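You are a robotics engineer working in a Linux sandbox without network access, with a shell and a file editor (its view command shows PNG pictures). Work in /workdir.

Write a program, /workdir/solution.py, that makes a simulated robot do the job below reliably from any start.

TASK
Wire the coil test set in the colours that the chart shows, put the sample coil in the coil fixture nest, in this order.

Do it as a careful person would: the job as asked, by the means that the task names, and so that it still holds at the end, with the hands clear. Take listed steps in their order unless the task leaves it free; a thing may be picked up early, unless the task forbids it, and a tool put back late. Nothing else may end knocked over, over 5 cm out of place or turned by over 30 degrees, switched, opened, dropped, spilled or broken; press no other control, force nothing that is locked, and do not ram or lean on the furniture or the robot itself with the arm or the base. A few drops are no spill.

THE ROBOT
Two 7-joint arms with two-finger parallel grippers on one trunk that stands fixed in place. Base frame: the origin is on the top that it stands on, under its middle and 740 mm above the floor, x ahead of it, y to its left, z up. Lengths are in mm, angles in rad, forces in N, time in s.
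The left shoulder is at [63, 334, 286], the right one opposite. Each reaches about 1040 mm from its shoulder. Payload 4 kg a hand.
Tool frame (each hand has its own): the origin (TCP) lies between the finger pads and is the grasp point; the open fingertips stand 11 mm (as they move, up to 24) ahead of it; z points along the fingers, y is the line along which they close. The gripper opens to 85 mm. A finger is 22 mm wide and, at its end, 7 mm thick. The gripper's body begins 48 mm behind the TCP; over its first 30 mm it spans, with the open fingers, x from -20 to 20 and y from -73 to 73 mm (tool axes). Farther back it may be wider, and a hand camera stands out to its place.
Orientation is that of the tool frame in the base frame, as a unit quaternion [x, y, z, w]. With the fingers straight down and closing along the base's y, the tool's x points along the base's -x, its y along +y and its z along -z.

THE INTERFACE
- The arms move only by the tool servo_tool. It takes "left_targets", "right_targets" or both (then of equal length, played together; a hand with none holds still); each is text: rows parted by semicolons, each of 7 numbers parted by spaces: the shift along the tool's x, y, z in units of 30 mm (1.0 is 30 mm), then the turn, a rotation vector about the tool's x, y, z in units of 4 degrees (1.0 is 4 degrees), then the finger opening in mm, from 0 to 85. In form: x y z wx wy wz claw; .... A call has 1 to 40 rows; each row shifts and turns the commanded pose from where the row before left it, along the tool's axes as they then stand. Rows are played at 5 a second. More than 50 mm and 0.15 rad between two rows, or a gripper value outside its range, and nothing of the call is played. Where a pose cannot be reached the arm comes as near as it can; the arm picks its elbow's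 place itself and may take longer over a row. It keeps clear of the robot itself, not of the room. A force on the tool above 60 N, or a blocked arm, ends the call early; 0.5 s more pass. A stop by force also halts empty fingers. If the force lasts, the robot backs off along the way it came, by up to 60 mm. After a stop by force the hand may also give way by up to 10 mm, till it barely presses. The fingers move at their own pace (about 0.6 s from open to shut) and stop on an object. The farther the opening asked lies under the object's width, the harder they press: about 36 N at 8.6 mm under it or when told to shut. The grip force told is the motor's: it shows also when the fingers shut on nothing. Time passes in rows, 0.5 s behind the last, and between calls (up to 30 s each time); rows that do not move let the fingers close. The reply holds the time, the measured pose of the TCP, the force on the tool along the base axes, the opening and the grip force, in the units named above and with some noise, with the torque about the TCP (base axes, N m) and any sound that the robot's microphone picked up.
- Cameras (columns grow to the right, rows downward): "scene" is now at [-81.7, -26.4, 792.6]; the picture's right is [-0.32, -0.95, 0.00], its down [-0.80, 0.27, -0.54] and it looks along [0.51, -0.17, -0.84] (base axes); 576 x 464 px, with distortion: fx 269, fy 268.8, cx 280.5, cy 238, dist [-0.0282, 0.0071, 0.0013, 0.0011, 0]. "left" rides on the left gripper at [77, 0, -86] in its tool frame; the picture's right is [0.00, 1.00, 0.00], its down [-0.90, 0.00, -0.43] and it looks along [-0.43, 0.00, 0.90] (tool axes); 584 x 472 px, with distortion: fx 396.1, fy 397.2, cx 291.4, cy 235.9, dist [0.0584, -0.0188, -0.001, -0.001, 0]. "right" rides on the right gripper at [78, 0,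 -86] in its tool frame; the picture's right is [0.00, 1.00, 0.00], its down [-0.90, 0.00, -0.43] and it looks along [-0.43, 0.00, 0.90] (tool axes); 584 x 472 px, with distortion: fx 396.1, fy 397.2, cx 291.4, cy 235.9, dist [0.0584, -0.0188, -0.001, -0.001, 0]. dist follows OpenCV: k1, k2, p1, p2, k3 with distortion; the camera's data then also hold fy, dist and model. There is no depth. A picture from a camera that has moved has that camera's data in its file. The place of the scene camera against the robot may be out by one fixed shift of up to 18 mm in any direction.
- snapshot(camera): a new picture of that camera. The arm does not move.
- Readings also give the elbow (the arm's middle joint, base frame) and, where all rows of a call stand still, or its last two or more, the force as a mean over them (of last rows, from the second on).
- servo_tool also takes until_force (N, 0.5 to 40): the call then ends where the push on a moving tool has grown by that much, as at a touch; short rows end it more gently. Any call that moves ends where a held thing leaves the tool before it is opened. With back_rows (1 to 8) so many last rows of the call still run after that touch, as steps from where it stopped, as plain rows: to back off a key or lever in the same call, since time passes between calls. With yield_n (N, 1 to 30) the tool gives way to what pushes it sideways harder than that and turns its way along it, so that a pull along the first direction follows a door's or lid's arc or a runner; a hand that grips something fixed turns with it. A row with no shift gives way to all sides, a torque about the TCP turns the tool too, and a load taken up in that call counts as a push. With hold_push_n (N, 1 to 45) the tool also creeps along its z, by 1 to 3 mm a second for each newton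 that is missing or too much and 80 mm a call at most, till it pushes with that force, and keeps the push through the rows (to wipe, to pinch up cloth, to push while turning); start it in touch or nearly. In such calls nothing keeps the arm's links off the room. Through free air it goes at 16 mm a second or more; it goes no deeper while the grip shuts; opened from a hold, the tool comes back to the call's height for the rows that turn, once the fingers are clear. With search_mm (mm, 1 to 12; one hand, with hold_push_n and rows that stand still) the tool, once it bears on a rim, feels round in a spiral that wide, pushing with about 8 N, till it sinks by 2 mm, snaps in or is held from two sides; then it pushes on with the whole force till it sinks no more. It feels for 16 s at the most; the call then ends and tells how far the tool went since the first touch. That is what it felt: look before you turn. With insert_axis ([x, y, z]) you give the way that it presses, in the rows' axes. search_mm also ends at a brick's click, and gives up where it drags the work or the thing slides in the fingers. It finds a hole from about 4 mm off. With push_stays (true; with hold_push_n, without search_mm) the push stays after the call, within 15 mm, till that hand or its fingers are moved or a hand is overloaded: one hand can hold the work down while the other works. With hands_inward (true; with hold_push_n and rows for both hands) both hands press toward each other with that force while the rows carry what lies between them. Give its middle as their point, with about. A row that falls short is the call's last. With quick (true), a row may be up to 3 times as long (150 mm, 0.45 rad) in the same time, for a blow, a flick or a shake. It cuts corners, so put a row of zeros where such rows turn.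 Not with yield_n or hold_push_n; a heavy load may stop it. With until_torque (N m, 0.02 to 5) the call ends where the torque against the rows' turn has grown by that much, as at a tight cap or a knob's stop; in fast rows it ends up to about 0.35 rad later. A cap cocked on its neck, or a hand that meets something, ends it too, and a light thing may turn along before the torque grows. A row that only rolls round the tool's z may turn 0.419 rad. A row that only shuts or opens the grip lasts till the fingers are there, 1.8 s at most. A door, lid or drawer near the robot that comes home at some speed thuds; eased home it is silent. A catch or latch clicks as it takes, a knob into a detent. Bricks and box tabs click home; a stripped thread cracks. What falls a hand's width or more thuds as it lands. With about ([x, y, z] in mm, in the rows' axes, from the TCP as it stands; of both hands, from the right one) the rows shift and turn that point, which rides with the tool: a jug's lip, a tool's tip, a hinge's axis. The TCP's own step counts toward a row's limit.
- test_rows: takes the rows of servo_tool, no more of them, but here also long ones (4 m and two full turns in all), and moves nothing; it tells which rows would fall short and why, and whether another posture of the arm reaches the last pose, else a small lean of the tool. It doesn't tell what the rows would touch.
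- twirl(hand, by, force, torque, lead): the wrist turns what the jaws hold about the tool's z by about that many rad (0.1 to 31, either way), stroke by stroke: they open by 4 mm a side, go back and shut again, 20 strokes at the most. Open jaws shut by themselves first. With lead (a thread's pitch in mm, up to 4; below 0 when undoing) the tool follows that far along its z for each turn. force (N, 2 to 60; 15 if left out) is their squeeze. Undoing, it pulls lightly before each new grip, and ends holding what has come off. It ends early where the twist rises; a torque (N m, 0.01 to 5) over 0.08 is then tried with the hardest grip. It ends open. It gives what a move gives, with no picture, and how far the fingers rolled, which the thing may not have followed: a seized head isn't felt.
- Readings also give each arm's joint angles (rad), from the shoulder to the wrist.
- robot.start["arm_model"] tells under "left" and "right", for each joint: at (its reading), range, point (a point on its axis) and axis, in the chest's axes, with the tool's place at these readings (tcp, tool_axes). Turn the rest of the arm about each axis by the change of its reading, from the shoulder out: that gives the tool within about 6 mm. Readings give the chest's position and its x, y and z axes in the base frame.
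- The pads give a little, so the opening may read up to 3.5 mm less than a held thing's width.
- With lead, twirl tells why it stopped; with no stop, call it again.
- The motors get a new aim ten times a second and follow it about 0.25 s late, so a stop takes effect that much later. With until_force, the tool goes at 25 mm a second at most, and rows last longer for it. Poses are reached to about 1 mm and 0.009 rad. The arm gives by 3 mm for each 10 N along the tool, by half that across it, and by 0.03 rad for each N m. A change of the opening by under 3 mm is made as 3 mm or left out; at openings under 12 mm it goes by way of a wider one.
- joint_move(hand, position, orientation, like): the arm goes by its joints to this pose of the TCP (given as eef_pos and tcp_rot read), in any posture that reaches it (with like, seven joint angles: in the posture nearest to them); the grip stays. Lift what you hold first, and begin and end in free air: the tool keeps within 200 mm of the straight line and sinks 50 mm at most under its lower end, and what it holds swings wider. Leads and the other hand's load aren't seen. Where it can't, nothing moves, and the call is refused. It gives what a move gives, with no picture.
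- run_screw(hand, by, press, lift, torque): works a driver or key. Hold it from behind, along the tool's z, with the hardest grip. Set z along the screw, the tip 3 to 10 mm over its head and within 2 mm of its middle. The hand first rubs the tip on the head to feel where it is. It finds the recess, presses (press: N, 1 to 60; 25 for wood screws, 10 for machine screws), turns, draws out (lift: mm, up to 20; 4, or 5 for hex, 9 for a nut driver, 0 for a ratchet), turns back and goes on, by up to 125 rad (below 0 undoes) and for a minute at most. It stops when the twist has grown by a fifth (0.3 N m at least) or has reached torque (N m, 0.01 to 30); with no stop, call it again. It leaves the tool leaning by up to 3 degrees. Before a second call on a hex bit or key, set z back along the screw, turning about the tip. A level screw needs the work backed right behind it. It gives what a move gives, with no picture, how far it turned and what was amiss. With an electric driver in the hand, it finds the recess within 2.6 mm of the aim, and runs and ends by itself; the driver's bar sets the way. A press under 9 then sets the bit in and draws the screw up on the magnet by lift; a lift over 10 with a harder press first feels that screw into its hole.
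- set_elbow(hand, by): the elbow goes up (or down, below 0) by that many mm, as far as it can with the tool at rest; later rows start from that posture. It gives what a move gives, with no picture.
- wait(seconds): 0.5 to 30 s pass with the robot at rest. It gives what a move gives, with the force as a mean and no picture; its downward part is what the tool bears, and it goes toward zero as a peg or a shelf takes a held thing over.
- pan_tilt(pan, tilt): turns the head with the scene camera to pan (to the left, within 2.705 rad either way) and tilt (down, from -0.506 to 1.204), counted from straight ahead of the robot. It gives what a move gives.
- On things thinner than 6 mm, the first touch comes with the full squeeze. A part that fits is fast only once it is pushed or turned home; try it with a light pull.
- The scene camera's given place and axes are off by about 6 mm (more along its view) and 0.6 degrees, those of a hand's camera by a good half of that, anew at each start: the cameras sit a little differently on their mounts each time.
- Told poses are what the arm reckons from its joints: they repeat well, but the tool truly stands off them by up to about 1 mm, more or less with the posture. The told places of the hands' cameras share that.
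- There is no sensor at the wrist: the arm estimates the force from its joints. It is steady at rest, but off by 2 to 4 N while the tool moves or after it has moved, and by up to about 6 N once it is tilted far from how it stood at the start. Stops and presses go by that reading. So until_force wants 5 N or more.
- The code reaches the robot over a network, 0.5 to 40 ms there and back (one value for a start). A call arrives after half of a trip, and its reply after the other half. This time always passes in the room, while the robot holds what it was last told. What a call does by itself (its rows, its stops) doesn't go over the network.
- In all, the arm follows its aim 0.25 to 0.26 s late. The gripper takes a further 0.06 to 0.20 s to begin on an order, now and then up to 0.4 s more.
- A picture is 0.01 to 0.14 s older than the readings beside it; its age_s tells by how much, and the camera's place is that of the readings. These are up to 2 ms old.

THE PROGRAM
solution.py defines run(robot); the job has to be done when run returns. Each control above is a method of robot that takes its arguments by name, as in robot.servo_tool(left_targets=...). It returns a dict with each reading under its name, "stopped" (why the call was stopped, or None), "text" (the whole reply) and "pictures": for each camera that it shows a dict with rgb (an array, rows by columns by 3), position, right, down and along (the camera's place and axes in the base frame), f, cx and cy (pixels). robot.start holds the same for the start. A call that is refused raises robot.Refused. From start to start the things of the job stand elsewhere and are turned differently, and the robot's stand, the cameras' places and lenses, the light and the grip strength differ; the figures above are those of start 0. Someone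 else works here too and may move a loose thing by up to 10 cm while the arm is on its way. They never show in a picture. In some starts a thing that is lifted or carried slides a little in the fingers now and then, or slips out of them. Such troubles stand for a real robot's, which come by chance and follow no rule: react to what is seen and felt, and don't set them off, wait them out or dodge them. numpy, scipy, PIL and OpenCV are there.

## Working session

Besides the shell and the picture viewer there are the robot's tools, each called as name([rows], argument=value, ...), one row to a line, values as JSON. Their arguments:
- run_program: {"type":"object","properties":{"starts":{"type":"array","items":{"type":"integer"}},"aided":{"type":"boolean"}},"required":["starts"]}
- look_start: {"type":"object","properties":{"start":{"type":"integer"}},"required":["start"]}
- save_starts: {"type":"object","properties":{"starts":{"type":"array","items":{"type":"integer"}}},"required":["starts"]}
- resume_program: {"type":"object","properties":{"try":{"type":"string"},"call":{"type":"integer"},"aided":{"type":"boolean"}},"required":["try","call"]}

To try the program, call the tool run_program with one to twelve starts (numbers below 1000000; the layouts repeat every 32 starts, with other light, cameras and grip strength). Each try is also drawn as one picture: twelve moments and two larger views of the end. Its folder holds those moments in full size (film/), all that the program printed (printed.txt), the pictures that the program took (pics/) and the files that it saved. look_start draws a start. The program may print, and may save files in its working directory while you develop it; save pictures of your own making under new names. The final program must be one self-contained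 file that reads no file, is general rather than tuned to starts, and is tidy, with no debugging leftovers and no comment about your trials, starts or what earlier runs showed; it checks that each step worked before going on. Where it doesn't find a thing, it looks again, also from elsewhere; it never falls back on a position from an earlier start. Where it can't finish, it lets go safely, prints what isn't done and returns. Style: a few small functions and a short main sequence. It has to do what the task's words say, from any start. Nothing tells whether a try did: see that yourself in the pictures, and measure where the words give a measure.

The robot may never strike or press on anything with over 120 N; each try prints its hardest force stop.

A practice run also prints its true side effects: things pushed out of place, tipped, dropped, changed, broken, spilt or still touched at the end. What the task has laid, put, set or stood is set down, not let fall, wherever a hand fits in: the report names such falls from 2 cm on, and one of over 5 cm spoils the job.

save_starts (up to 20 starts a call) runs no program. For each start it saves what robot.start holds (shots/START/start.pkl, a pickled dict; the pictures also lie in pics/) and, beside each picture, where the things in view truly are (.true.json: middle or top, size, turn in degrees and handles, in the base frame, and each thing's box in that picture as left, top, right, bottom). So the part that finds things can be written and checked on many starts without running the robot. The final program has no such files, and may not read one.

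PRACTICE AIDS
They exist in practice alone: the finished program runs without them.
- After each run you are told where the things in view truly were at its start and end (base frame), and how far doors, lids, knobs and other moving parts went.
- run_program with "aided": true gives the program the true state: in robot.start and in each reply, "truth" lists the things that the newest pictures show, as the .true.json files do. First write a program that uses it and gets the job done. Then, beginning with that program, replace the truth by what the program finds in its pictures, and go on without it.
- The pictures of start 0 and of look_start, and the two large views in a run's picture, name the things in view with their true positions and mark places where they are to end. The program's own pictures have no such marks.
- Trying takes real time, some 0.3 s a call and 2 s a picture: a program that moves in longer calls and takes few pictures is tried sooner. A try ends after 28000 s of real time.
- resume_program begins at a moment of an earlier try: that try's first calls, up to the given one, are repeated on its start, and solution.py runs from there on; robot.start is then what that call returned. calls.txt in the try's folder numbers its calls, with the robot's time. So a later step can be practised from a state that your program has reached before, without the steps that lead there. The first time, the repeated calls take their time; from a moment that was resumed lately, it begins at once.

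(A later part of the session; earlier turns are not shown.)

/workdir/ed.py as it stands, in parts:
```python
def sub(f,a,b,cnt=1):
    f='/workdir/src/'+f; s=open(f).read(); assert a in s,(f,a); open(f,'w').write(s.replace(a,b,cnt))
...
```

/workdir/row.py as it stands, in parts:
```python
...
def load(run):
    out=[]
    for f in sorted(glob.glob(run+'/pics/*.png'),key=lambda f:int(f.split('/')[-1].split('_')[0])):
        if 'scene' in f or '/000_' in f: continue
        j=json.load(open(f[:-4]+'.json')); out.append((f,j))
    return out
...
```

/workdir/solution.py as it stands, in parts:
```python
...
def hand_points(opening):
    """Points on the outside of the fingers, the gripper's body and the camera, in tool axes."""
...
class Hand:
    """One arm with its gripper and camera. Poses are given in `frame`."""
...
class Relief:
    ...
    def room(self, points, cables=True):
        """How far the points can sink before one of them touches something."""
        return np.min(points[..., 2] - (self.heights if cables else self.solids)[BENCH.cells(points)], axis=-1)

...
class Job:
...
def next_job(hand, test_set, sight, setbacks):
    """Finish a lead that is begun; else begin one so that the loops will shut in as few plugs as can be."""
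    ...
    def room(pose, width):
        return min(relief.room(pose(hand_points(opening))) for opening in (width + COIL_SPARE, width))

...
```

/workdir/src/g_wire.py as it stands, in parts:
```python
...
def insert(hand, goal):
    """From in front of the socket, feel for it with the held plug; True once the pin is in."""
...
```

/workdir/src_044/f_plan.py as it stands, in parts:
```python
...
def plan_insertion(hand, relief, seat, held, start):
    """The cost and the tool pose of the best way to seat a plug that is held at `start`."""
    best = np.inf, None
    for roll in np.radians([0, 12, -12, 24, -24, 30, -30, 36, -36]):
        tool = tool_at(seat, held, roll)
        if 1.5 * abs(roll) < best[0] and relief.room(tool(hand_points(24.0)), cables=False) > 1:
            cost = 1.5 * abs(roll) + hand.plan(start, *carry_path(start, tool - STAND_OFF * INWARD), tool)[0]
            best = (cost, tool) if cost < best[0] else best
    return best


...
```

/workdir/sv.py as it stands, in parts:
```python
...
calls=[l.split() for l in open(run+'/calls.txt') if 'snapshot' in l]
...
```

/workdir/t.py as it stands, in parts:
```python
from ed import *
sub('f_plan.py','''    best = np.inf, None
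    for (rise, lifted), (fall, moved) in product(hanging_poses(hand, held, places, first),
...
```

```bash
cd /workdir && python3 - <<'EOF'
from ed import *
sub('f_plan.py','relief.room(tool(hand_points(24.0)), cables=False) > 1:','relief.room(tool(hand_points(24.0)), cables=False) > 0.3:')
EOF
python3 final.py && python3 undef.py; cp solution.py final_044.py; rm -rf src_044; cp -r src src_044
cat > q12.py <<'EOF'
import sys,pickle,glob
from solution import *
class Rb: start=pickle.load(open('shots/1041/start.pkl','rb'))
for f in ('scan/043_start1040.pkl','scan/043_start1039.pkl','scan/043_start1049.pkl'):
    side,frame,mount,ts,out=pickle.load(open(f,'rb')); hand=Hand(Rb,side,frame)
    for a,b,s in out[:5]:
        j=next_job(hand,ts,s,[]); print(f,a,j.colour,round(j.cost,1),j.socket,j.restart,j.plug and j.plug.at.round())
EOF
python3 q12.py
```

```text
1873 lines; longest 120
unused ['run']
scan/043_start1040.pkl 11 yellow 0.0 5 False [ 242. -184.    6.]
scan/043_start1040.pkl 21 yellow 0.5 5 False [-278. -160.    6.]
scan/043_start1040.pkl 31 yellow 0.5 5 False [-279. -160.    6.]
scan/043_start1040.pkl 41 black 3.0 0 False [-376. -137.    6.]
scan/043_start1040.pkl 51 black 2.8 0 False [-374. -136.    6.]
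scan/043_start1039.pkl 11 black 1.3 0 False [ 112. -202.    6.]
scan/043_start1039.pkl 21 green 0.0 8 False [ 100. -106.    6.]
scan/043_start1039.pkl 31 blue 3.0 9 False [-448.  -34.    6.]
scan/043_start1039.pkl 41 blue 2.5 9 False [-448.  -34.    6.]
scan/043_start1039.pkl 46 blue 3.0 9 False [-448.  -34.    6.]
scan/043_start1049.pkl 11 yellow 1.1 3 False [ 116. -154.    6.]
scan/043_start1049.pkl 21 blue 0.6 9 False [106. -56.   6.]
scan/043_start1049.pkl 33 green 0.3 8 False [-314. -118.    6.]
scan/043_start1049.pkl 43 black 0.6 0 False [-346. -238.    6.]
scan/043_start1049.pkl 58 red 2.2 1 False [ 282. -232.    6.]
```

run_program(starts=[1070,1071,1072,1073,1074,1075,1076,1077,1078,1079,1080,1081])

```text
start 1070: the program ran to its end; ended at 1327 s after 412 calls; force stops 0; side effects: none; picture: runs/045_start1070/film.png
truly, at the start (base frame, mm): red lead middle [374.0, -273.0, 3.0]; red plug middle [110.0, -237.0, 7.0], turned 81.0 degrees; red plug middle [629.0, -344.0, 7.0], turned -113.0 degrees; black lead middle [538.0, -314.0, 3.0]; black plug middle [274.0, -291.0, 7.0], turned 80.0 degrees; black plug middle [804.0, -316.0, 7.0], turned -93.0 degrees; yellow lead middle [475.0, -294.0, 3.0]; yellow plug middle [214.0, -342.0, 7.0], turned 96.0 degrees; yellow plug middle [728.0, -212.0, 7.0], turned -64.0 degrees; green lead middle [581.0, -240.0, 2.0]; green plug middle [317.0, -205.0, 7.0], turned 82.0 degrees; green plug middle [846.0, -275.0, 7.0], turned -97.0 degrees; blue lead middle [451.0, -174.0, 2.0]; blue plug middle [184.0, -184.0, 7.0], turned 92.0 degrees; blue plug middle [718.0, -165.0, 7.0], turned -88.0 degrees; sample coil middle [882.0, -149.0, 21.0], turned 139.0 degrees
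truly, at the end (base frame, mm): red lead middle [275.0, -248.0, 11.0]; red plug middle [205.0, -113.0, 30.0], turned 180.0 degrees; red plug middle [315.0, -113.0, 30.0], turned 0.0 degrees; black lead middle [303.0, -234.0, 15.0]; black plug middle [461.0, -113.0, 30.0], turned 0.0 degrees; black plug middle [155.0, -113.0, 30.0], turned 0.0 degrees; yellow lead middle [437.0, -252.0, 11.0]; yellow plug middle [507.0, -113.0, 30.0], turned 0.0 degrees; yellow plug middle [365.0, -113.0, 30.0], turned 0.0 degrees; green lead middle [614.0, -252.0, 12.0]; green plug middle [553.0, -113.0, 30.0], turned 0.0 degrees; blue lead middle [664.0, -250.0, 10.0]; blue plug middle [745.0, -113.0, 30.0], turned 0.0 degrees; sample coil middle [529.0, -47.0, 83.0], turned -179.0 degrees; coil fixture nest top [530.0, -45.0, 62.0], turned 0.0 degrees; wiring chart middle [470.0, 219.0, 203.0], turned 0.0 degrees
The test set is wired and the coil is in its nest.

start 1071: the program ran to its end; ended at 1378 s after 447 calls; force stops 0; side effects: none; picture: runs/045_start1071/film.png
truly, at the start (base frame, mm): red lead middle [570.0, -307.0, 2.0]; red plug middle [305.0, -345.0, 7.0], turned 98.0 degrees; red plug middle [834.0, -266.0, 7.0], turned -81.0 degrees; black lead middle [396.0, -232.0, 3.0]; black plug middle [144.0, -169.0, 7.0], turned 95.0 degrees; black plug middle [650.0, -301.0, 10.0], turned -97.0 degrees; yellow lead middle [479.0, -300.0, 2.0]; yellow plug middle [215.0, -341.0, 7.0], turned 99.0 degrees; yellow plug middle [743.0, -260.0, 7.0], turned -83.0 degrees; green lead middle [373.0, -220.0, 3.0]; green plug middle [106.0, -230.0, 7.0], turned 91.0 degrees; green plug middle [639.0, -207.0, 7.0], turned -88.0 degrees;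 blue lead middle [352.0, -130.0, 2.0]; blue plug middle [85.0, -135.0, 7.0], turned 91.0 degrees; blue plug middle [619.0, -126.0, 7.0], turned -89.0 degrees; sample coil middle [835.0, -175.0, 21.0], turned -132.0 degrees
truly, at the end (base frame, mm): red lead middle [251.0, -254.0, 12.0]; red plug middle [315.0, -113.0, 29.0], turned 0.0 degrees; red plug middle [205.0, -114.0, 30.0], turned 0.0 degrees; black lead middle [307.0, -234.0, 12.0]; black plug middle [461.0, -113.0, 30.0], turned 0.0 degrees; black plug middle [155.0, -114.0, 30.0], turned 0.0 degrees; yellow lead middle [433.0, -251.0, 11.0]; yellow plug middle [507.0, -113.0, 30.0], turned 0.0 degrees; yellow plug middle [365.0, -113.0, 30.0], turned 0.0 degrees; green lead middle [610.0, -252.0, 14.0]; green plug middle [553.0, -113.0, 30.0], turned -12.0 degrees; green plug middle [695.0, -113.0, 30.0], turned 0.0 degrees; blue lead middle [628.0, -156.0, 14.0]; blue plug middle [599.0, -113.0, 30.0], turned 0.0 degrees; blue plug middle [745.0, -113.0, 30.0], turned 3.0 degrees; sample coil middle [530.0, -45.0, 83.0], turned -91.0 degrees
The test set is wired and the coil is in its nest.

start 1072: the program ran to its end; ended at 1091 s after 361 calls; force stops 0; side effects: none; picture: runs/045_start1072/film.png
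truly, at the start (base frame, mm): red lead middle [548.0, -349.0, 2.0]; red plug middle [281.0, -351.0, 7.0], turned 90.0 degrees; red plug middle [815.0, -347.0, 7.0], turned -90.0 degrees; black lead middle [394.0, -268.0, 2.0]; black plug middle [134.0, -238.0, 7.0], turned 94.0 degrees; black plug middle [654.0, -305.0, 7.0], turned -89.0 degrees; yellow lead middle [495.0, -257.0, 3.0]; yellow plug middle [230.0, -261.0, 7.0], turned 96.0 degrees; yellow plug middle [759.0, -284.0, 7.0], turned -92.0 degrees; green lead middle [553.0, -208.0, 2.0]; green plug middle [287.0, -222.0, 7.0], turned 91.0 degrees; blue lead middle [601.0, -126.0, 2.0]; blue plug middle [336.0, -161.0, 7.0], turned 98.0 degrees; blue plug middle [865.0, -89.0, 7.0], turned -78.0 degrees; sample coil middle [857.0, -260.0, 21.0], turned 90.0 degrees; coil fixture nest top [530.0, -45.0, 62.0], turned 0.0 degrees
truly, at the end (base frame, mm): red lead middle [251.0, -253.0, 13.0]; red plug middle [315.0, -114.0, 30.0], turned 0.0 degrees; red plug middle [205.0, -113.0, 30.0], turned 0.0 degrees; black lead middle [305.0, -233.0, 13.0]; black plug middle [461.0, -113.0, 30.0], turned 0.0 degrees; black plug middle [155.0, -113.0, 30.0], turned 0.0 degrees; yellow lead middle [437.0, -252.0, 12.0]; yellow plug middle [365.0, -113.0, 30.0], turned 0.0 degrees; yellow plug middle [507.0, -113.0, 30.0], turned 0.0 degrees; green lead middle [627.0, -252.0, 11.0]; green plug middle [553.0, -113.0, 30.0], turned 0.0 degrees; blue lead middle [667.0, -252.0, 13.0]; blue plug middle [599.0, -113.0, 30.0], turned 0.0 degrees; blue plug middle [745.0, -113.0, 30.0], turned 0.0 degrees; sample coil middle [530.0, -44.0, 83.0], turned 92.0 degrees; coil fixture nest top [530.0, -45.0, 62.0], turned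 0.0 degrees
The test set is wired and the coil is in its nest.

start 1073: the program ran to its end; ended at 1533 s after 500 calls; force stops 0; side effects: none; picture: runs/045_start1073/film.png
truly, at the start (base frame, mm): red lead middle [536.0, -321.0, 2.0]; red plug middle [269.0, -326.0, 7.0], turned 91.0 degrees; red plug middle [803.0, -316.0, 7.0], turned -89.0 degrees; black lead middle [498.0, -287.0, 2.0]; black plug middle [231.0, -291.0, 7.0], turned 91.0 degrees; black plug middle [765.0, -283.0, 7.0], turned -89.0 degrees; yellow lead middle [566.0, -164.0, 4.0]; yellow plug middle [313.0, -109.0, 7.0], turned 97.0 degrees; yellow plug middle [821.0, -200.0, 7.0], turned -81.0 degrees; green lead middle [404.0, -177.0, 3.0]; green plug middle [141.0, -220.0, 7.0], turned 96.0 degrees; green plug middle [667.0, -129.0, 7.0], turned -82.0 degrees; blue lead middle [479.0, -188.0, 2.0]; blue plug middle [215.0, -181.0, 7.0], turned 96.0 degrees; blue plug middle [743.0, -174.0, 7.0], turned -88.0 degrees; sample coil middle [850.0, -121.0, 21.0], turned 36.0 degrees
truly, at the end (base frame, mm): red lead middle [247.0, -254.0, 15.0]; red plug middle [205.0, -113.0, 30.0], turned 0.0 degrees; red plug middle [315.0, -113.0, 30.0], turned 173.0 degrees; black lead middle [307.0, -233.0, 12.0]; black plug middle [461.0, -113.0, 30.0], turned 0.0 degrees; black plug middle [155.0, -113.0, 30.0], turned 0.0 degrees; yellow lead middle [424.0, -251.0, 11.0]; yellow plug middle [507.0, -113.0, 30.0], turned 0.0 degrees; yellow plug middle [365.0, -113.0, 30.0], turned 0.0 degrees; green lead middle [626.0, -252.0, 12.0]; green plug middle [553.0, -113.0, 30.0], turned 0.0 degrees; blue lead middle [720.0, -227.0, 17.0]; blue plug middle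 [599.0, -113.0, 30.0], turned 0.0 degrees; sample coil middle [530.0, -45.0, 83.0], turned 0.0 degrees; coil fixture nest top [530.0, -45.0, 62.0], turned 0.0 degrees; wiring chart middle [482.0, 209.0, 203.0], turned 0.0 degrees
The test set is wired and the coil is in its nest.

start 1074: the program ran to its end; ended at 1321 s after 430 calls; force stops 0; side effects: none; picture: runs/045_start1074/film.png
truly, at the start (base frame, mm): red lead middle [575.0, -350.0, 2.0]; red plug middle [308.0, -344.0, 7.0], turned 89.0 degrees; red plug middle [842.0, -355.0, 7.0], turned -91.0 degrees; black lead middle [449.0, -304.0, 2.0]; black plug middle [182.0, -302.0, 7.0], turned 90.0 degrees; black plug middle [716.0, -306.0, 7.0], turned -90.0 degrees; yellow lead middle [408.0, -144.0, 2.0]; yellow plug middle [141.0, -140.0, 7.0], turned 89.0 degrees; yellow plug middle [675.0, -148.0, 7.0], turned -91.0 degrees; green lead middle [571.0, -170.0, 3.0]; green plug middle [307.0, -206.0, 7.0], turned 100.0 degrees; green plug middle [836.0, -145.0, 7.0], turned -83.0 degrees; blue lead middle [484.0, -193.0, 2.0]; blue plug middle [219.0, -176.0, 7.0], turned 88.0 degrees; blue plug middle [747.0, -197.0, 7.0], turned -80.0 degrees; sample coil middle [978.0, -52.0, 21.0], turned 20.0 degrees
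truly, at the end (base frame, mm): red lead middle [249.0, -253.0, 14.0]; red plug middle [315.0, -113.0, 30.0], turned -168.0 degrees; red plug middle [205.0, -113.0, 30.0], turned 0.0 degrees; black lead middle [307.0, -233.0, 13.0]; black plug middle [461.0, -113.0, 30.0], turned 0.0 degrees; black plug middle [155.0, -113.0, 30.0], turned 0.0 degrees; yellow lead middle [423.0, -251.0, 13.0]; yellow plug middle [365.0, -113.0, 30.0], turned -24.0 degrees; yellow plug middle [507.0, -113.0, 30.0], turned 0.0 degrees; green lead middle [622.0, -252.0, 12.0]; green plug middle [553.0, -113.0, 30.0], turned 0.0 degrees; green plug middle [695.0, -113.0, 30.0], turned 0.0 degrees; blue lead middle [678.0, -252.0, 13.0]; blue plug middle [599.0, -113.0, 31.0], turned 0.0 degrees; blue plug middle [745.0, -113.0, 30.0], turned 0.0 degrees; sample coil middle [529.0, -45.0, 83.0], turned 0.0 degrees
The test set is wired and the coil is in its nest.

start 1075: the program ran to its end; ended at 1760 s after 547 calls; force stops 0; side effects: none; picture: runs/045_start1075/film.png
truly, at the start (base frame, mm): red lead middle [382.0, -307.0, 2.0]; red plug middle [119.0, -263.0, 7.0], turned 84.0 degrees; red plug middle [645.0, -346.0, 7.0], turned -98.0 degrees; black lead middle [563.0, -178.0, 2.0]; black plug middle [297.0, -199.0, 7.0], turned 95.0 degrees; black plug middle [830.0, -157.0, 7.0], turned -85.0 degrees; yellow lead middle [498.0, -304.0, 3.0]; yellow plug middle [233.0, -320.0, 7.0], turned 90.0 degrees; yellow plug middle [764.0, -307.0, 7.0], turned -91.0 degrees; green lead middle [506.0, -264.0, 2.0]; green plug middle [239.0, -266.0, 7.0], turned 90.0 degrees; green plug middle [773.0, -262.0, 7.0], turned -90.0 degrees; blue lead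 middle [415.0, -133.0, 2.0]; blue plug middle [148.0, -126.0, 7.0], turned 89.0 degrees; blue plug middle [682.0, -140.0, 7.0], turned -91.0 degrees; sample coil middle [849.0, -264.0, 21.0], turned 146.0 degrees
truly, at the end (base frame, mm): red lead middle [265.0, -252.0, 12.0]; red plug middle [315.0, -113.0, 30.0], turned 0.0 degrees; red plug middle [205.0, -113.0, 30.0], turned 0.0 degrees; black lead middle [310.0, -233.0, 11.0]; black plug middle [155.0, -113.0, 30.0], turned 0.0 degrees; black plug middle [461.0, -113.0, 30.0], turned 0.0 degrees; yellow lead middle [439.0, -252.0, 14.0]; yellow plug middle [507.0, -113.0, 30.0], turned 0.0 degrees; yellow plug middle [365.0, -113.0, 30.0], turned 0.0 degrees; green lead middle [624.0, -253.0, 15.0]; green plug middle [553.0, -113.0, 31.0], turned 114.0 degrees; green plug middle [695.0, -113.0, 30.0], turned 0.0 degrees; blue lead middle [679.0, -231.0, 11.0]; blue plug middle [745.0, -113.0, 30.0], turned -29.0 degrees; blue plug middle [599.0, -113.0, 30.0], turned 0.0 degrees; sample coil middle [529.0, -45.0, 83.0], turned -179.0 degrees
The test set is wired and the coil is in its nest.

start 1076: the program ran to its end; ended at 1305 s after 434 calls; force stops 1, the hardest at 60 N; side effects: none; picture: runs/045_start1076/film.png
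truly, at the start (base frame, mm): red lead middle [576.0, -238.0, 3.0]; red plug middle [321.0, -161.0, 7.0], turned 77.0 degrees; red plug middle [834.0, -297.0, 7.0], turned -91.0 degrees; black lead middle [380.0, -237.0, 2.0]; black plug middle [116.0, -253.0, 7.0], turned 92.0 degrees; black plug middle [642.0, -208.0, 7.0], turned -95.0 degrees; yellow lead middle [493.0, -307.0, 2.0]; yellow plug middle [226.0, -308.0, 7.0], turned 90.0 degrees; yellow plug middle [760.0, -306.0, 7.0], turned -90.0 degrees; green lead middle [494.0, -269.0, 3.0]; green plug middle [227.0, -260.0, 7.0], turned 89.0 degrees; green plug middle [760.0, -262.0, 7.0], turned -88.0 degrees; blue lead middle [512.0, -198.0, 2.0]; blue plug middle [246.0, -212.0, 7.0], turned 91.0 degrees; blue plug middle [779.0, -184.0, 7.0], turned -87.0 degrees; sample coil middle [855.0, -91.0, 21.0], turned 33.0 degrees
truly, at the end (base frame, mm): red lead middle [261.0, -302.0, 10.0]; red plug middle [315.0, -163.0, 30.0], turned 0.0 degrees; red plug middle [205.0, -163.0, 30.0], turned 0.0 degrees; black lead middle [306.0, -284.0, 13.0]; black plug middle [461.0, -163.0, 30.0], turned 0.0 degrees; black plug middle [155.0, -163.0, 30.0], turned 0.0 degrees; yellow lead middle [442.0, -302.0, 12.0]; yellow plug middle [507.0, -163.0, 30.0], turned 0.0 degrees; yellow plug middle [365.0, -163.0, 30.0], turned 0.0 degrees; green lead middle [631.0, -303.0, 13.0]; green plug middle [553.0, -164.0, 31.0], turned 0.0 degrees; green plug middle [695.0, -163.0, 30.0], turned 0.0 degrees; blue lead middle [664.0, -301.0, 13.0]; blue plug middle [745.0, -163.0, 30.0], turned 0.0 degrees; sample coil middle [530.0, -95.0, 83.0], turned -1.0 degrees; coil fixture nest top [530.0, -95.0, 62.0], turned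 0.0 degrees
The test set is wired and the coil is in its nest.

start 1077: the program ran to its end; ended at 1590 s after 519 calls; force stops 0; side effects: none; picture: runs/045_start1077/film.png
truly, at the start (base frame, mm): red lead middle [455.0, -380.0, 2.0]; red plug middle [188.0, -384.0, 7.0], turned 91.0 degrees; red plug middle [722.0, -376.0, 7.0], turned -89.0 degrees; black lead middle [474.0, -342.0, 3.0]; black plug middle [210.0, -331.0, 7.0], turned 92.0 degrees; black plug middle [738.0, -324.0, 7.0], turned -84.0 degrees; yellow lead middle [471.0, -298.0, 2.0]; yellow plug middle [207.0, -300.0, 7.0], turned 79.0 degrees; yellow plug middle [735.0, -301.0, 7.0], turned -95.0 degrees; green lead middle [550.0, -324.0, 3.0]; green plug middle [286.0, -283.0, 7.0], turned 83.0 degrees; green plug middle [814.0, -363.0, 7.0], turned -99.0 degrees; blue lead middle [449.0, -238.0, 2.0]; blue plug middle [182.0, -234.0, 7.0], turned 89.0 degrees; blue plug middle [716.0, -244.0, 7.0], turned -91.0 degrees; sample coil middle [826.0, -152.0, 21.0], turned -162.0 degrees
truly, at the end (base frame, mm): red lead middle [272.0, -301.0, 11.0]; red plug middle [315.0, -163.0, 30.0], turned 0.0 degrees; red plug middle [205.0, -163.0, 30.0], turned 0.0 degrees; black lead middle [294.0, -280.0, 15.0]; black plug middle [461.0, -163.0, 30.0], turned 42.0 degrees; black plug middle [155.0, -163.0, 30.0], turned 0.0 degrees; yellow lead middle [432.0, -302.0, 13.0]; yellow plug middle [507.0, -163.0, 30.0], turned 0.0 degrees; yellow plug middle [365.0, -163.0, 30.0], turned 0.0 degrees; green lead middle [628.0, -302.0, 12.0]; green plug middle [553.0, -163.0, 30.0], turned 0.0 degrees; green plug middle [695.0, -163.0, 30.0], turned 0.0 degrees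; blue lead middle [662.0, -301.0, 10.0]; blue plug middle [599.0, -163.0, 30.0], turned 0.0 degrees; blue plug middle [745.0, -163.0, 30.0], turned 0.0 degrees; sample coil middle [529.0, -97.0, 83.0], turned -179.0 degrees
The test set is wired and the coil is in its nest.

start 1078: the program ran to its end; ended at 1306 s after 421 calls; force stops 0; side effects: none; picture: runs/045_start1078/film.png
truly, at the start (base frame, mm): red lead middle [549.0, -320.0, 2.0]; red plug middle [282.0, -339.0, 7.0], turned 94.0 degrees; red plug middle [815.0, -301.0, 7.0], turned -86.0 degrees; black lead middle [463.0, -285.0, 2.0]; black plug middle [196.0, -291.0, 7.0], turned 91.0 degrees; black plug middle [730.0, -280.0, 7.0], turned -89.0 degrees; yellow lead middle [466.0, -248.0, 2.0]; yellow plug middle [199.0, -253.0, 7.0], turned 91.0 degrees; yellow plug middle [733.0, -244.0, 7.0], turned -89.0 degrees; green lead middle [392.0, -150.0, 2.0]; green plug middle [126.0, -159.0, 7.0], turned 92.0 degrees; green plug middle [659.0, -140.0, 7.0], turned -88.0 degrees; blue lead middle [516.0, -186.0, 2.0]; blue plug middle [249.0, -177.0, 7.0], turned 88.0 degrees; blue plug middle [783.0, -196.0, 7.0], turned -92.0 degrees; sample coil middle [859.0, -117.0, 21.0], turned -87.0 degrees
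truly, at the end (base frame, mm): red lead middle [247.0, -253.0, 14.0]; red plug middle [315.0, -113.0, 30.0], turned 180.0 degrees; red plug middle [205.0, -113.0, 30.0], turned 0.0 degrees; black lead middle [305.0, -234.0, 13.0]; black plug middle [461.0, -113.0, 30.0], turned 0.0 degrees; black plug middle [155.0, -113.0, 30.0], turned 0.0 degrees; yellow lead middle [439.0, -252.0, 11.0]; yellow plug middle [507.0, -113.0, 30.0], turned 0.0 degrees; yellow plug middle [365.0, -114.0, 30.0], turned 0.0 degrees; green lead middle [614.0, -251.0, 12.0]; green plug middle [553.0, -113.0, 30.0], turned 0.0 degrees; green plug middle [695.0, -113.0, 30.0], turned 0.0 degrees; blue lead middle [667.0, -251.0, 12.0]; blue plug middle [599.0, -113.0, 30.0], turned 0.0 degrees; sample coil middle [530.0, -45.0, 83.0], turned -89.0 degrees; coil fixture nest top [530.0, -45.0, 62.0], turned 0.0 degrees
The test set is wired and the coil is in its nest.

start 1079: the program ran to its end; ended at 1253 s after 403 calls; force stops 0; side effects: none; picture: runs/045_start1079/film.png
truly, at the start (base frame, mm): red lead middle [413.0, -354.0, 2.0]; red plug middle [146.0, -355.0, 7.0], turned 90.0 degrees; red plug middle [680.0, -353.0, 7.0], turned -90.0 degrees; black lead middle [432.0, -311.0, 2.0]; black plug middle [165.0, -322.0, 7.0], turned 92.0 degrees; black plug middle [699.0, -301.0, 7.0], turned -88.0 degrees; yellow lead middle [542.0, -282.0, 2.0]; yellow plug middle [275.0, -271.0, 7.0], turned 88.0 degrees; yellow plug middle [809.0, -293.0, 7.0], turned -92.0 degrees; green lead middle [426.0, -230.0, 2.0]; green plug middle [159.0, -230.0, 7.0], turned 90.0 degrees; green plug middle [693.0, -230.0, 7.0], turned -90.0 degrees; blue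 lead middle [475.0, -179.0, 2.0]; blue plug middle [208.0, -186.0, 7.0], turned 92.0 degrees; blue plug middle [741.0, -172.0, 7.0], turned -88.0 degrees; sample coil middle [855.0, -225.0, 21.0], turned -14.0 degrees
truly, at the end (base frame, mm): red lead middle [258.0, -253.0, 11.0]; red plug middle [315.0, -113.0, 30.0], turned 0.0 degrees; red plug middle [205.0, -114.0, 30.0], turned 0.0 degrees; black lead middle [308.0, -234.0, 14.0]; black plug middle [461.0, -113.0, 30.0], turned 0.0 degrees; black plug middle [155.0, -113.0, 30.0], turned 0.0 degrees; yellow lead middle [433.0, -252.0, 12.0]; yellow plug middle [365.0, -113.0, 30.0], turned 0.0 degrees; yellow plug middle [507.0, -113.0, 30.0], turned 0.0 degrees; green lead middle [623.0, -252.0, 17.0]; green plug middle [553.0, -113.0, 30.0], turned -173.0 degrees; green plug middle [695.0, -113.0, 30.0], turned 0.0 degrees; blue lead middle [681.0, -252.0, 12.0]; blue plug middle [599.0, -113.0, 30.0], turned 0.0 degrees; sample coil middle [530.0, -45.0, 83.0], turned 0.0 degrees; coil fixture nest top [530.0, -45.0, 62.0], turned 0.0 degrees
The test set is wired and the coil is in its nest.

start 1080: the program ran to its end; ended at 1236 s after 408 calls; force stops 0; side effects: none; picture: runs/045_start1080/film.png
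truly, at the start (base frame, mm): red lead middle [440.0, -342.0, 2.0]; red plug middle [173.0, -352.0, 7.0], turned 92.0 degrees; red plug middle [707.0, -332.0, 7.0], turned -88.0 degrees; black lead middle [444.0, -299.0, 2.0]; black plug middle [177.0, -297.0, 7.0], turned 90.0 degrees; black plug middle [711.0, -301.0, 7.0], turned -90.0 degrees; yellow lead middle [492.0, -260.0, 2.0]; yellow plug middle [225.0, -252.0, 7.0], turned 88.0 degrees; yellow plug middle [759.0, -268.0, 7.0], turned -92.0 degrees; green lead middle [575.0, -205.0, 2.0]; green plug middle [313.0, -154.0, 7.0], turned 79.0 degrees; green plug middle [837.0, -257.0, 7.0], turned -101.0 degrees; blue lead middle [464.0, -145.0, 2.0]; blue plug middle [197.0, -139.0, 7.0], turned 89.0 degrees; blue plug middle [731.0, -151.0, 7.0], turned -91.0 degrees; sample coil middle [912.0, -276.0, 21.0], turned 109.0 degrees
truly, at the end (base frame, mm): red lead middle [260.0, -252.0, 11.0]; red plug middle [315.0, -113.0, 30.0], turned 7.0 degrees; red plug middle [205.0, -113.0, 30.0], turned 0.0 degrees; black lead middle [308.0, -233.0, 13.0]; black plug middle [461.0, -113.0, 30.0], turned 0.0 degrees; black plug middle [155.0, -113.0, 30.0], turned 0.0 degrees; yellow lead middle [431.0, -252.0, 12.0]; yellow plug middle [507.0, -113.0, 30.0], turned 0.0 degrees; yellow plug middle [365.0, -113.0, 30.0], turned 0.0 degrees; green lead middle [616.0, -253.0, 14.0]; green plug middle [553.0, -113.0, 30.0], turned 0.0 degrees; blue lead middle [680.0, -251.0, 12.0]; blue plug middle [599.0, -113.0, 30.0], turned 9.0 degrees; blue plug middle [745.0, -113.0, 30.0], turned 0.0 degrees; sample coil middle [529.0, -46.0, 83.0], turned 91.0 degrees; coil fixture nest top [530.0, -45.0, 62.0],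 turned 0.0 degrees
The test set is wired and the coil is in its nest.

start 1081: the program ran to its end; ended at 1282 s after 434 calls; force stops 0; side effects: none; picture: runs/045_start1081/film.png
truly, at the start (base frame, mm): red lead middle [446.0, 328.0, 3.0]; red plug middle [706.0, 286.0, 7.0], turned -103.0 degrees; red plug middle [181.0, 330.0, 7.0], turned 86.0 degrees; black lead middle [544.0, 307.0, 2.0]; black plug middle [808.0, 340.0, 7.0], turned -90.0 degrees; black plug middle [279.0, 287.0, 7.0], turned 94.0 degrees; yellow lead middle [603.0, 266.0, 2.0]; yellow plug middle [870.0, 286.0, 7.0], turned -85.0 degrees; yellow plug middle [337.0, 253.0, 7.0], turned 91.0 degrees; green lead middle [510.0, 233.0, 2.0]; green plug middle [777.0, 218.0, 7.0], turned -93.0 degrees; green plug middle [243.0, 248.0, 7.0], turned 87.0 degrees; blue lead middle [612.0, 152.0, 2.0]; blue plug middle [879.0, 147.0, 7.0], turned -91.0 degrees; blue plug middle [346.0, 158.0, 7.0], turned 89.0 degrees; sample coil middle [178.0, 274.0, 21.0], turned -173.0 degrees
truly, at the end (base frame, mm): red lead middle [766.0, 250.0, 22.0]; red plug middle [685.0, 113.0, 30.0], turned 0.0 degrees; black lead middle [709.0, 200.0, 20.0]; black plug middle [845.0, 113.0, 30.0], turned -180.0 degrees; black plug middle [539.0, 113.0, 30.0], turned 179.0 degrees; yellow lead middle [602.0, 217.0, 20.0]; yellow plug middle [493.0, 113.0, 30.0], turned 180.0 degrees; green lead middle [380.0, 252.0, 10.0]; green plug middle [305.0, 113.0, 30.0], turned 180.0 degrees; green plug middle [447.0, 113.0, 30.0], turned 180.0 degrees; blue lead middle [389.0, 223.0, 15.0]; blue plug middle [401.0, 113.0, 30.0], turned 179.0 degrees; blue plug middle [255.0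, 113.0, 30.0], turned 180.0 degrees; sample coil middle [470.0, 46.0, 83.0], turned 180.0 degrees; coil fixture nest top [470.0, 45.0, 62.0], turned 180.0 degrees; wiring chart middle [512.0, -208.0, 203.0], turned 180.0 degrees
The test set is wired and the coil is in its nest.
```

```bash
cd /workdir && cmp solution.py final_044.py && cmp solution.py runs/045_start1081/solution.py && python3 row.py 045 && ls runs/045_start1076/film && cat runs/045_start1076/printed.txt && awk '{print $4}' runs/045_start1076/calls.txt | sort | uniq -c; grep -v "servo_tool$\|snapshot$\|joint_move$" runs/045_start1076/calls.txt | head
```

```text
00_0s.png
01_32s.png
02_56s.png
03_150s.png
04_196s.png
05_249s.png
06_358s.png
07_451s.png
08_586s.png
09_831s.png
10_1054s.png
11_1305s.png
The test set is wired and the coil is in its nest.
     56 joint_move
    289 servo_tool
     89 snapshot
```

View /workdir/v/a.png

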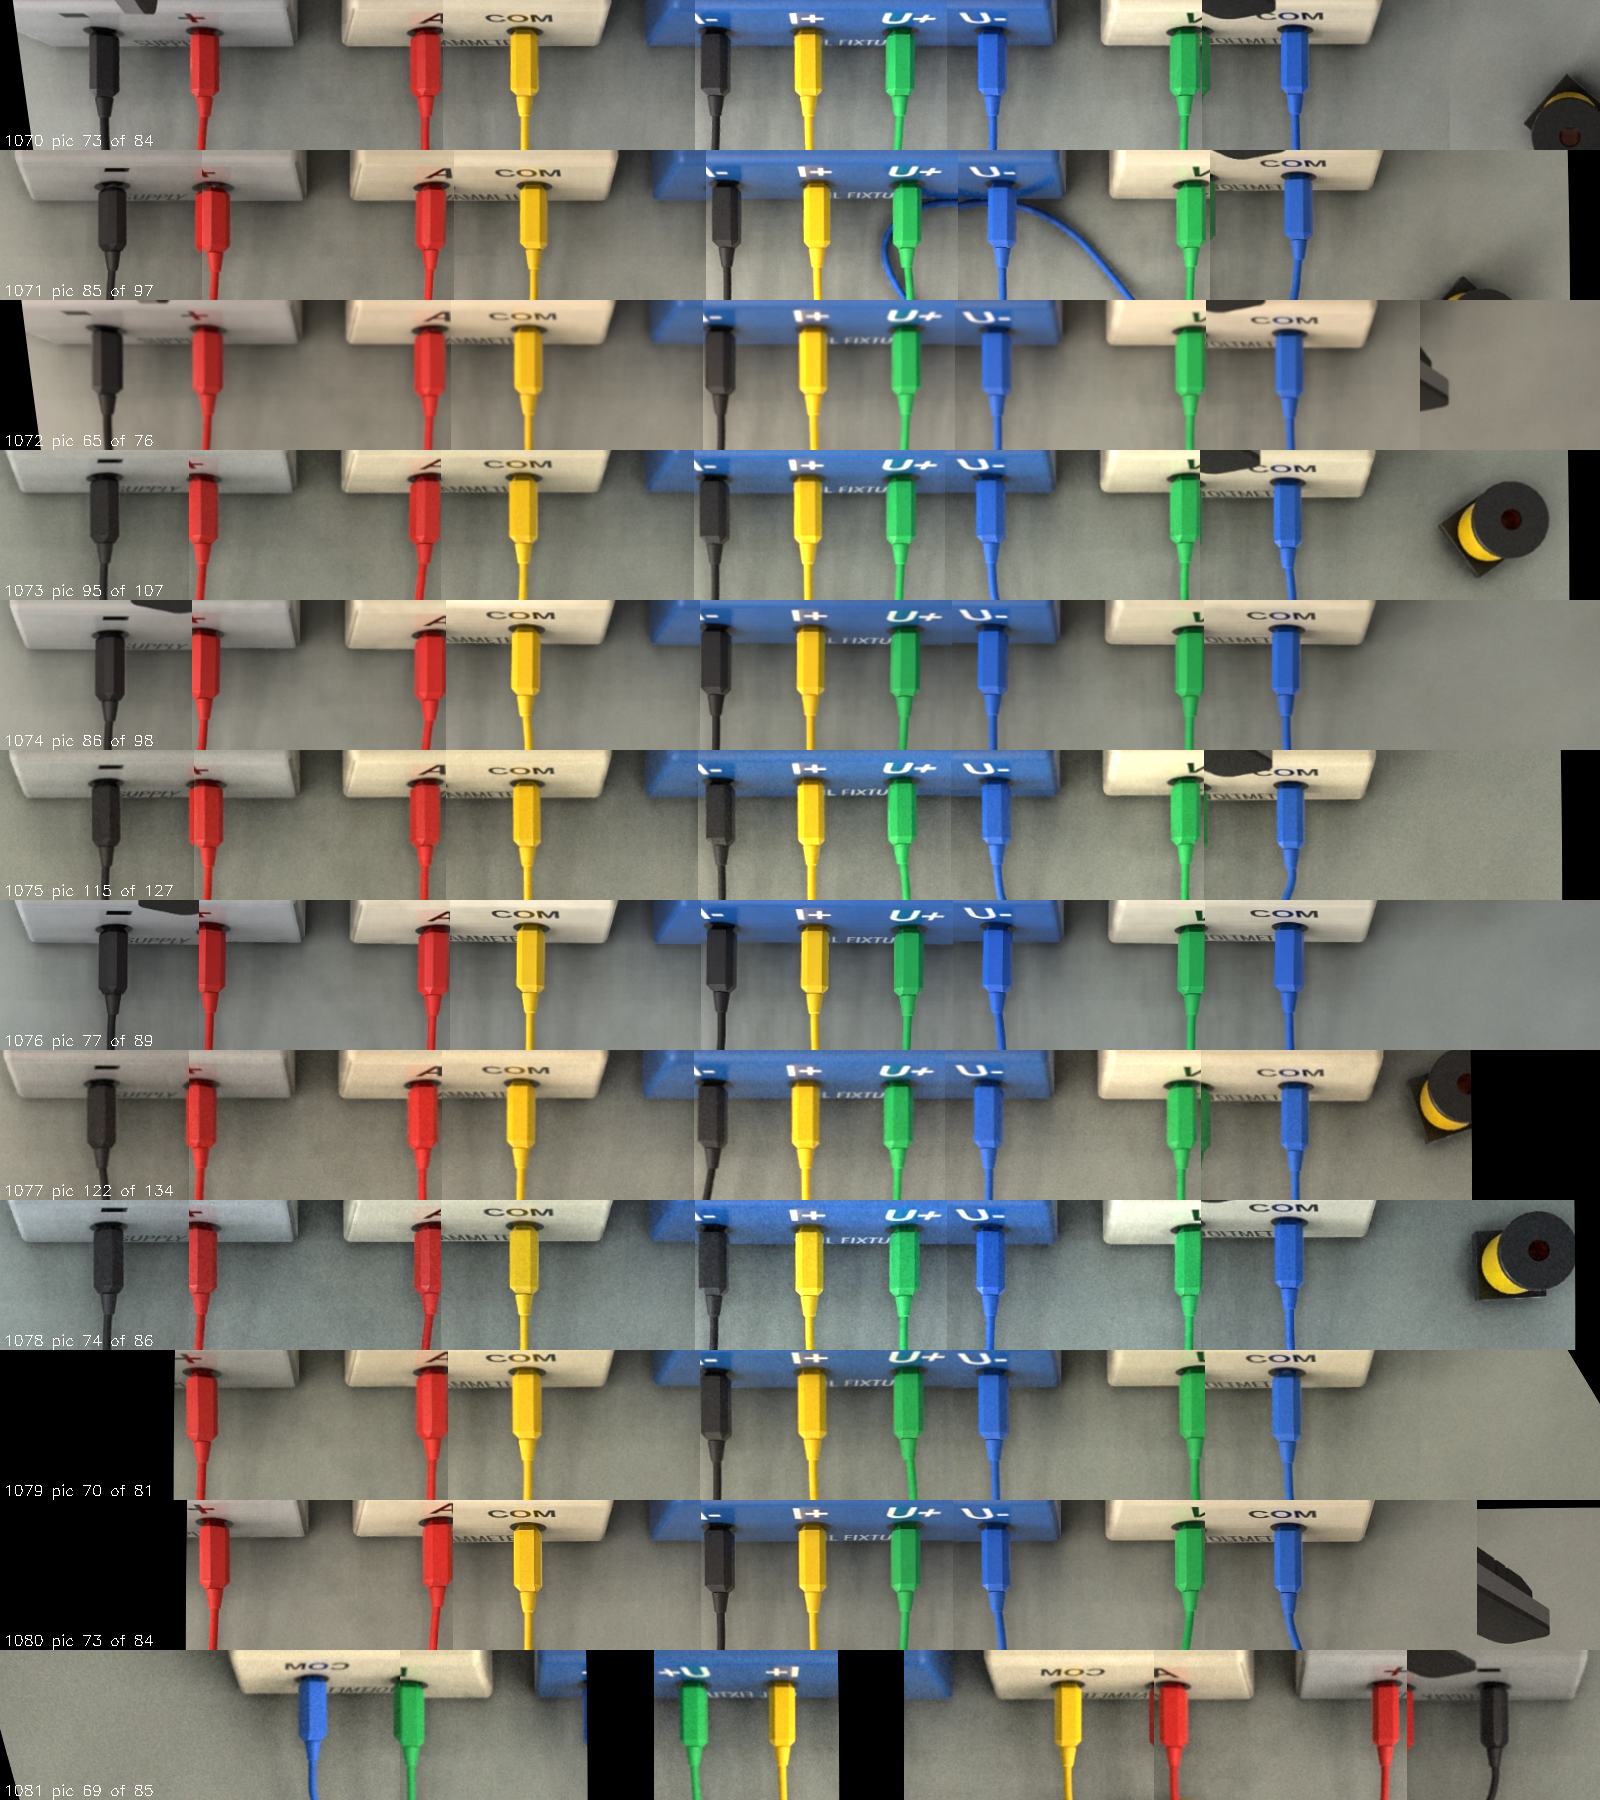

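```bash
cd /workdir && cat > q13.py <<'EOF'
"""per try: servo calls between pictures, to spot retries"""
import glob,sys
sys.path.insert(0,'.')
from row import load
for run in sorted(glob.glob('runs/045_start*')):
    P=load(run); L=[l.split() for l in open(run+'/calls.txt')]
    snaps=[k for k,l in enumerate(L) if l[3]=='snapshot']
    out=[]
    for n,(a,b) in enumerate(zip(snaps,snaps[1:]+[len(L)])):
        if b-a>6: out.append('v%d:%dc/%ds'%(n,b-a,float(L[b-1][1])-float(L[a][1])))
    print(run[14:],len(P),' '.join(out))
EOF
python3 q13.py; python3 sv.py 045_start1076 0 99
```

```text
1070 84 v15:21c/116s v20:20c/51s v25:25c/103s v30:25c/69s v35:24c/119s v40:22c/72s v48:14c/96s v53:21c/104s v58:20c/61s v63:18c/95s v68:20c/49s v79:8c/17s v81:8c/13s
1071 97 v15:19c/103s v20:21c/46s v25:24c/100s v30:21c/57s v38:12c/36s v51:13c/79s v56:20c/120s v61:21c/53s v66:24c/103s v71:22c/58s v76:17c/89s v81:20c/58s v94:8c/11s
1072 76 v15:19c/90s v20:19c/55s v25:18c/97s v30:20c/51s v35:20c/97s v40:20c/55s v45:22c/100s v50:22c/57s v55:19c/94s v60:19c/54s v73:8c/11s
1073 107 v15:20c/102s v20:18c/42s v25:22c/109s v30:24c/66s v35:19c/97s v40:17c/59s v45:19c/45s v50:19c/93s v55:13c/34s v58:20c/102s v76:21c/97s v81:23c/69s v86:20c/97s v91:19c/49s v104:8c/11s
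1074 98 v17:23c/98s v24:20c/56s v31:19c/102s v38:23c/55s v45:22c/102s v52:26c/81s v59:23c/107s v66:23c/58s v73:18c/100s v80:20c/52s v95:8c/14s
1075 127 v15:20c/100s v24:21c/45s v33:20c/104s v45:20c/50s v57:20c/111s v66:20c/58s v75:24c/76s v83:23c/107s v93:13c/33s v96:22c/111s v101:25c/75s v106:25c/115s v111:24c/64s v124:8c/11s
1076 89 v15:17c/89s v20:13c/26s v25:13c/27s v28:18c/104s v33:20c/50s v38:20c/105s v43:22c/49s v48:18c/102s v53:18c/52s v58:23c/99s v63:23c/58s v68:24c/104s v73:23c/60s v86:8c/11s
1077 134 v15:19c/99s v27:18c/59s v42:13c/96s v47:19c/97s v59:20c/52s v68:18c/106s v80:21c/51s v85:22c/104s v90:21c/57s v102:24c/103s v107:22c/56s v118:21c/38s v129:8c/18s v131:8c/12s
1078 86 v15:22c/99s v20:20c/95s v25:20c/52s v30:20c/109s v35:13c/35s v40:23c/61s v45:17c/93s v50:22c/56s v55:20c/108s v60:22c/55s v65:17c/91s v70:22c/63s v83:8c/11s
1079 81 v15:21c/103s v20:21c/50s v25:19c/103s v30:20c/61s v35:19c/106s v40:22c/58s v45:22c/100s v50:21c/58s v55:22c/99s v60:20c/89s v65:21c/52s v76:8c/13s v78:8c/11s
1080 84 v15:19c/101s v20:19c/56s v25:18c/105s v30:19c/52s v35:23c/106s v40:24c/65s v45:20c/106s v50:21c/53s v55:22c/47s v63:22c/102s v68:23c/58s v81:8c/11s
1081 85 v15:20c/102s v20:20c/51s v25:23c/105s v30:22c/53s v35:19c/103s v40:19c/50s v45:23c/96s v50:20c/79s v55:20c/42s v60:26c/84s v65:24c/59s v76:8c/18s v78:11c/38s v80:8c/18s v82:8c/13s
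(11, 14) [(14, 830, -244), (15, 830, -352)]
(16, 19) [(19, 521, -296), (20, 567, -395)]
(21, 24) [(24, 523, -295), (25, 569, -392)]
(26, 32) [(32, 539, -227), (33, 577, -329)]
(34, 37) [(37, 648, -151), (38, 638, -258)]
(39, 42) [(42, 480, -213), (43, 517, -315)]
(44, 47) [(47, 756, -252), (48, 756, -360)]
(49, 52) [(52, 673, -249), (53, 736, -338)]
(54, 57) [(57, 774, -129), (58, 775, -238)]
(59, 62) [(62, 345, -342), (63, 345, -234)]
(64, 67) [(67, 776, -197), (68, 775, -306)]
(69, 72) [(72, 271, -370), (73, 323, -275)]
(74, 77) [(77, 135, -210), (78, 262, -211), (79, 387, -210), (80, 513, -211), (81, 639, -210), (82, 765, -210), (83, 857, -38), (84, 858, -140), (85, 876, -83), (86, 552, -102), (87, 528, -42), (88, 529, -145)]
```

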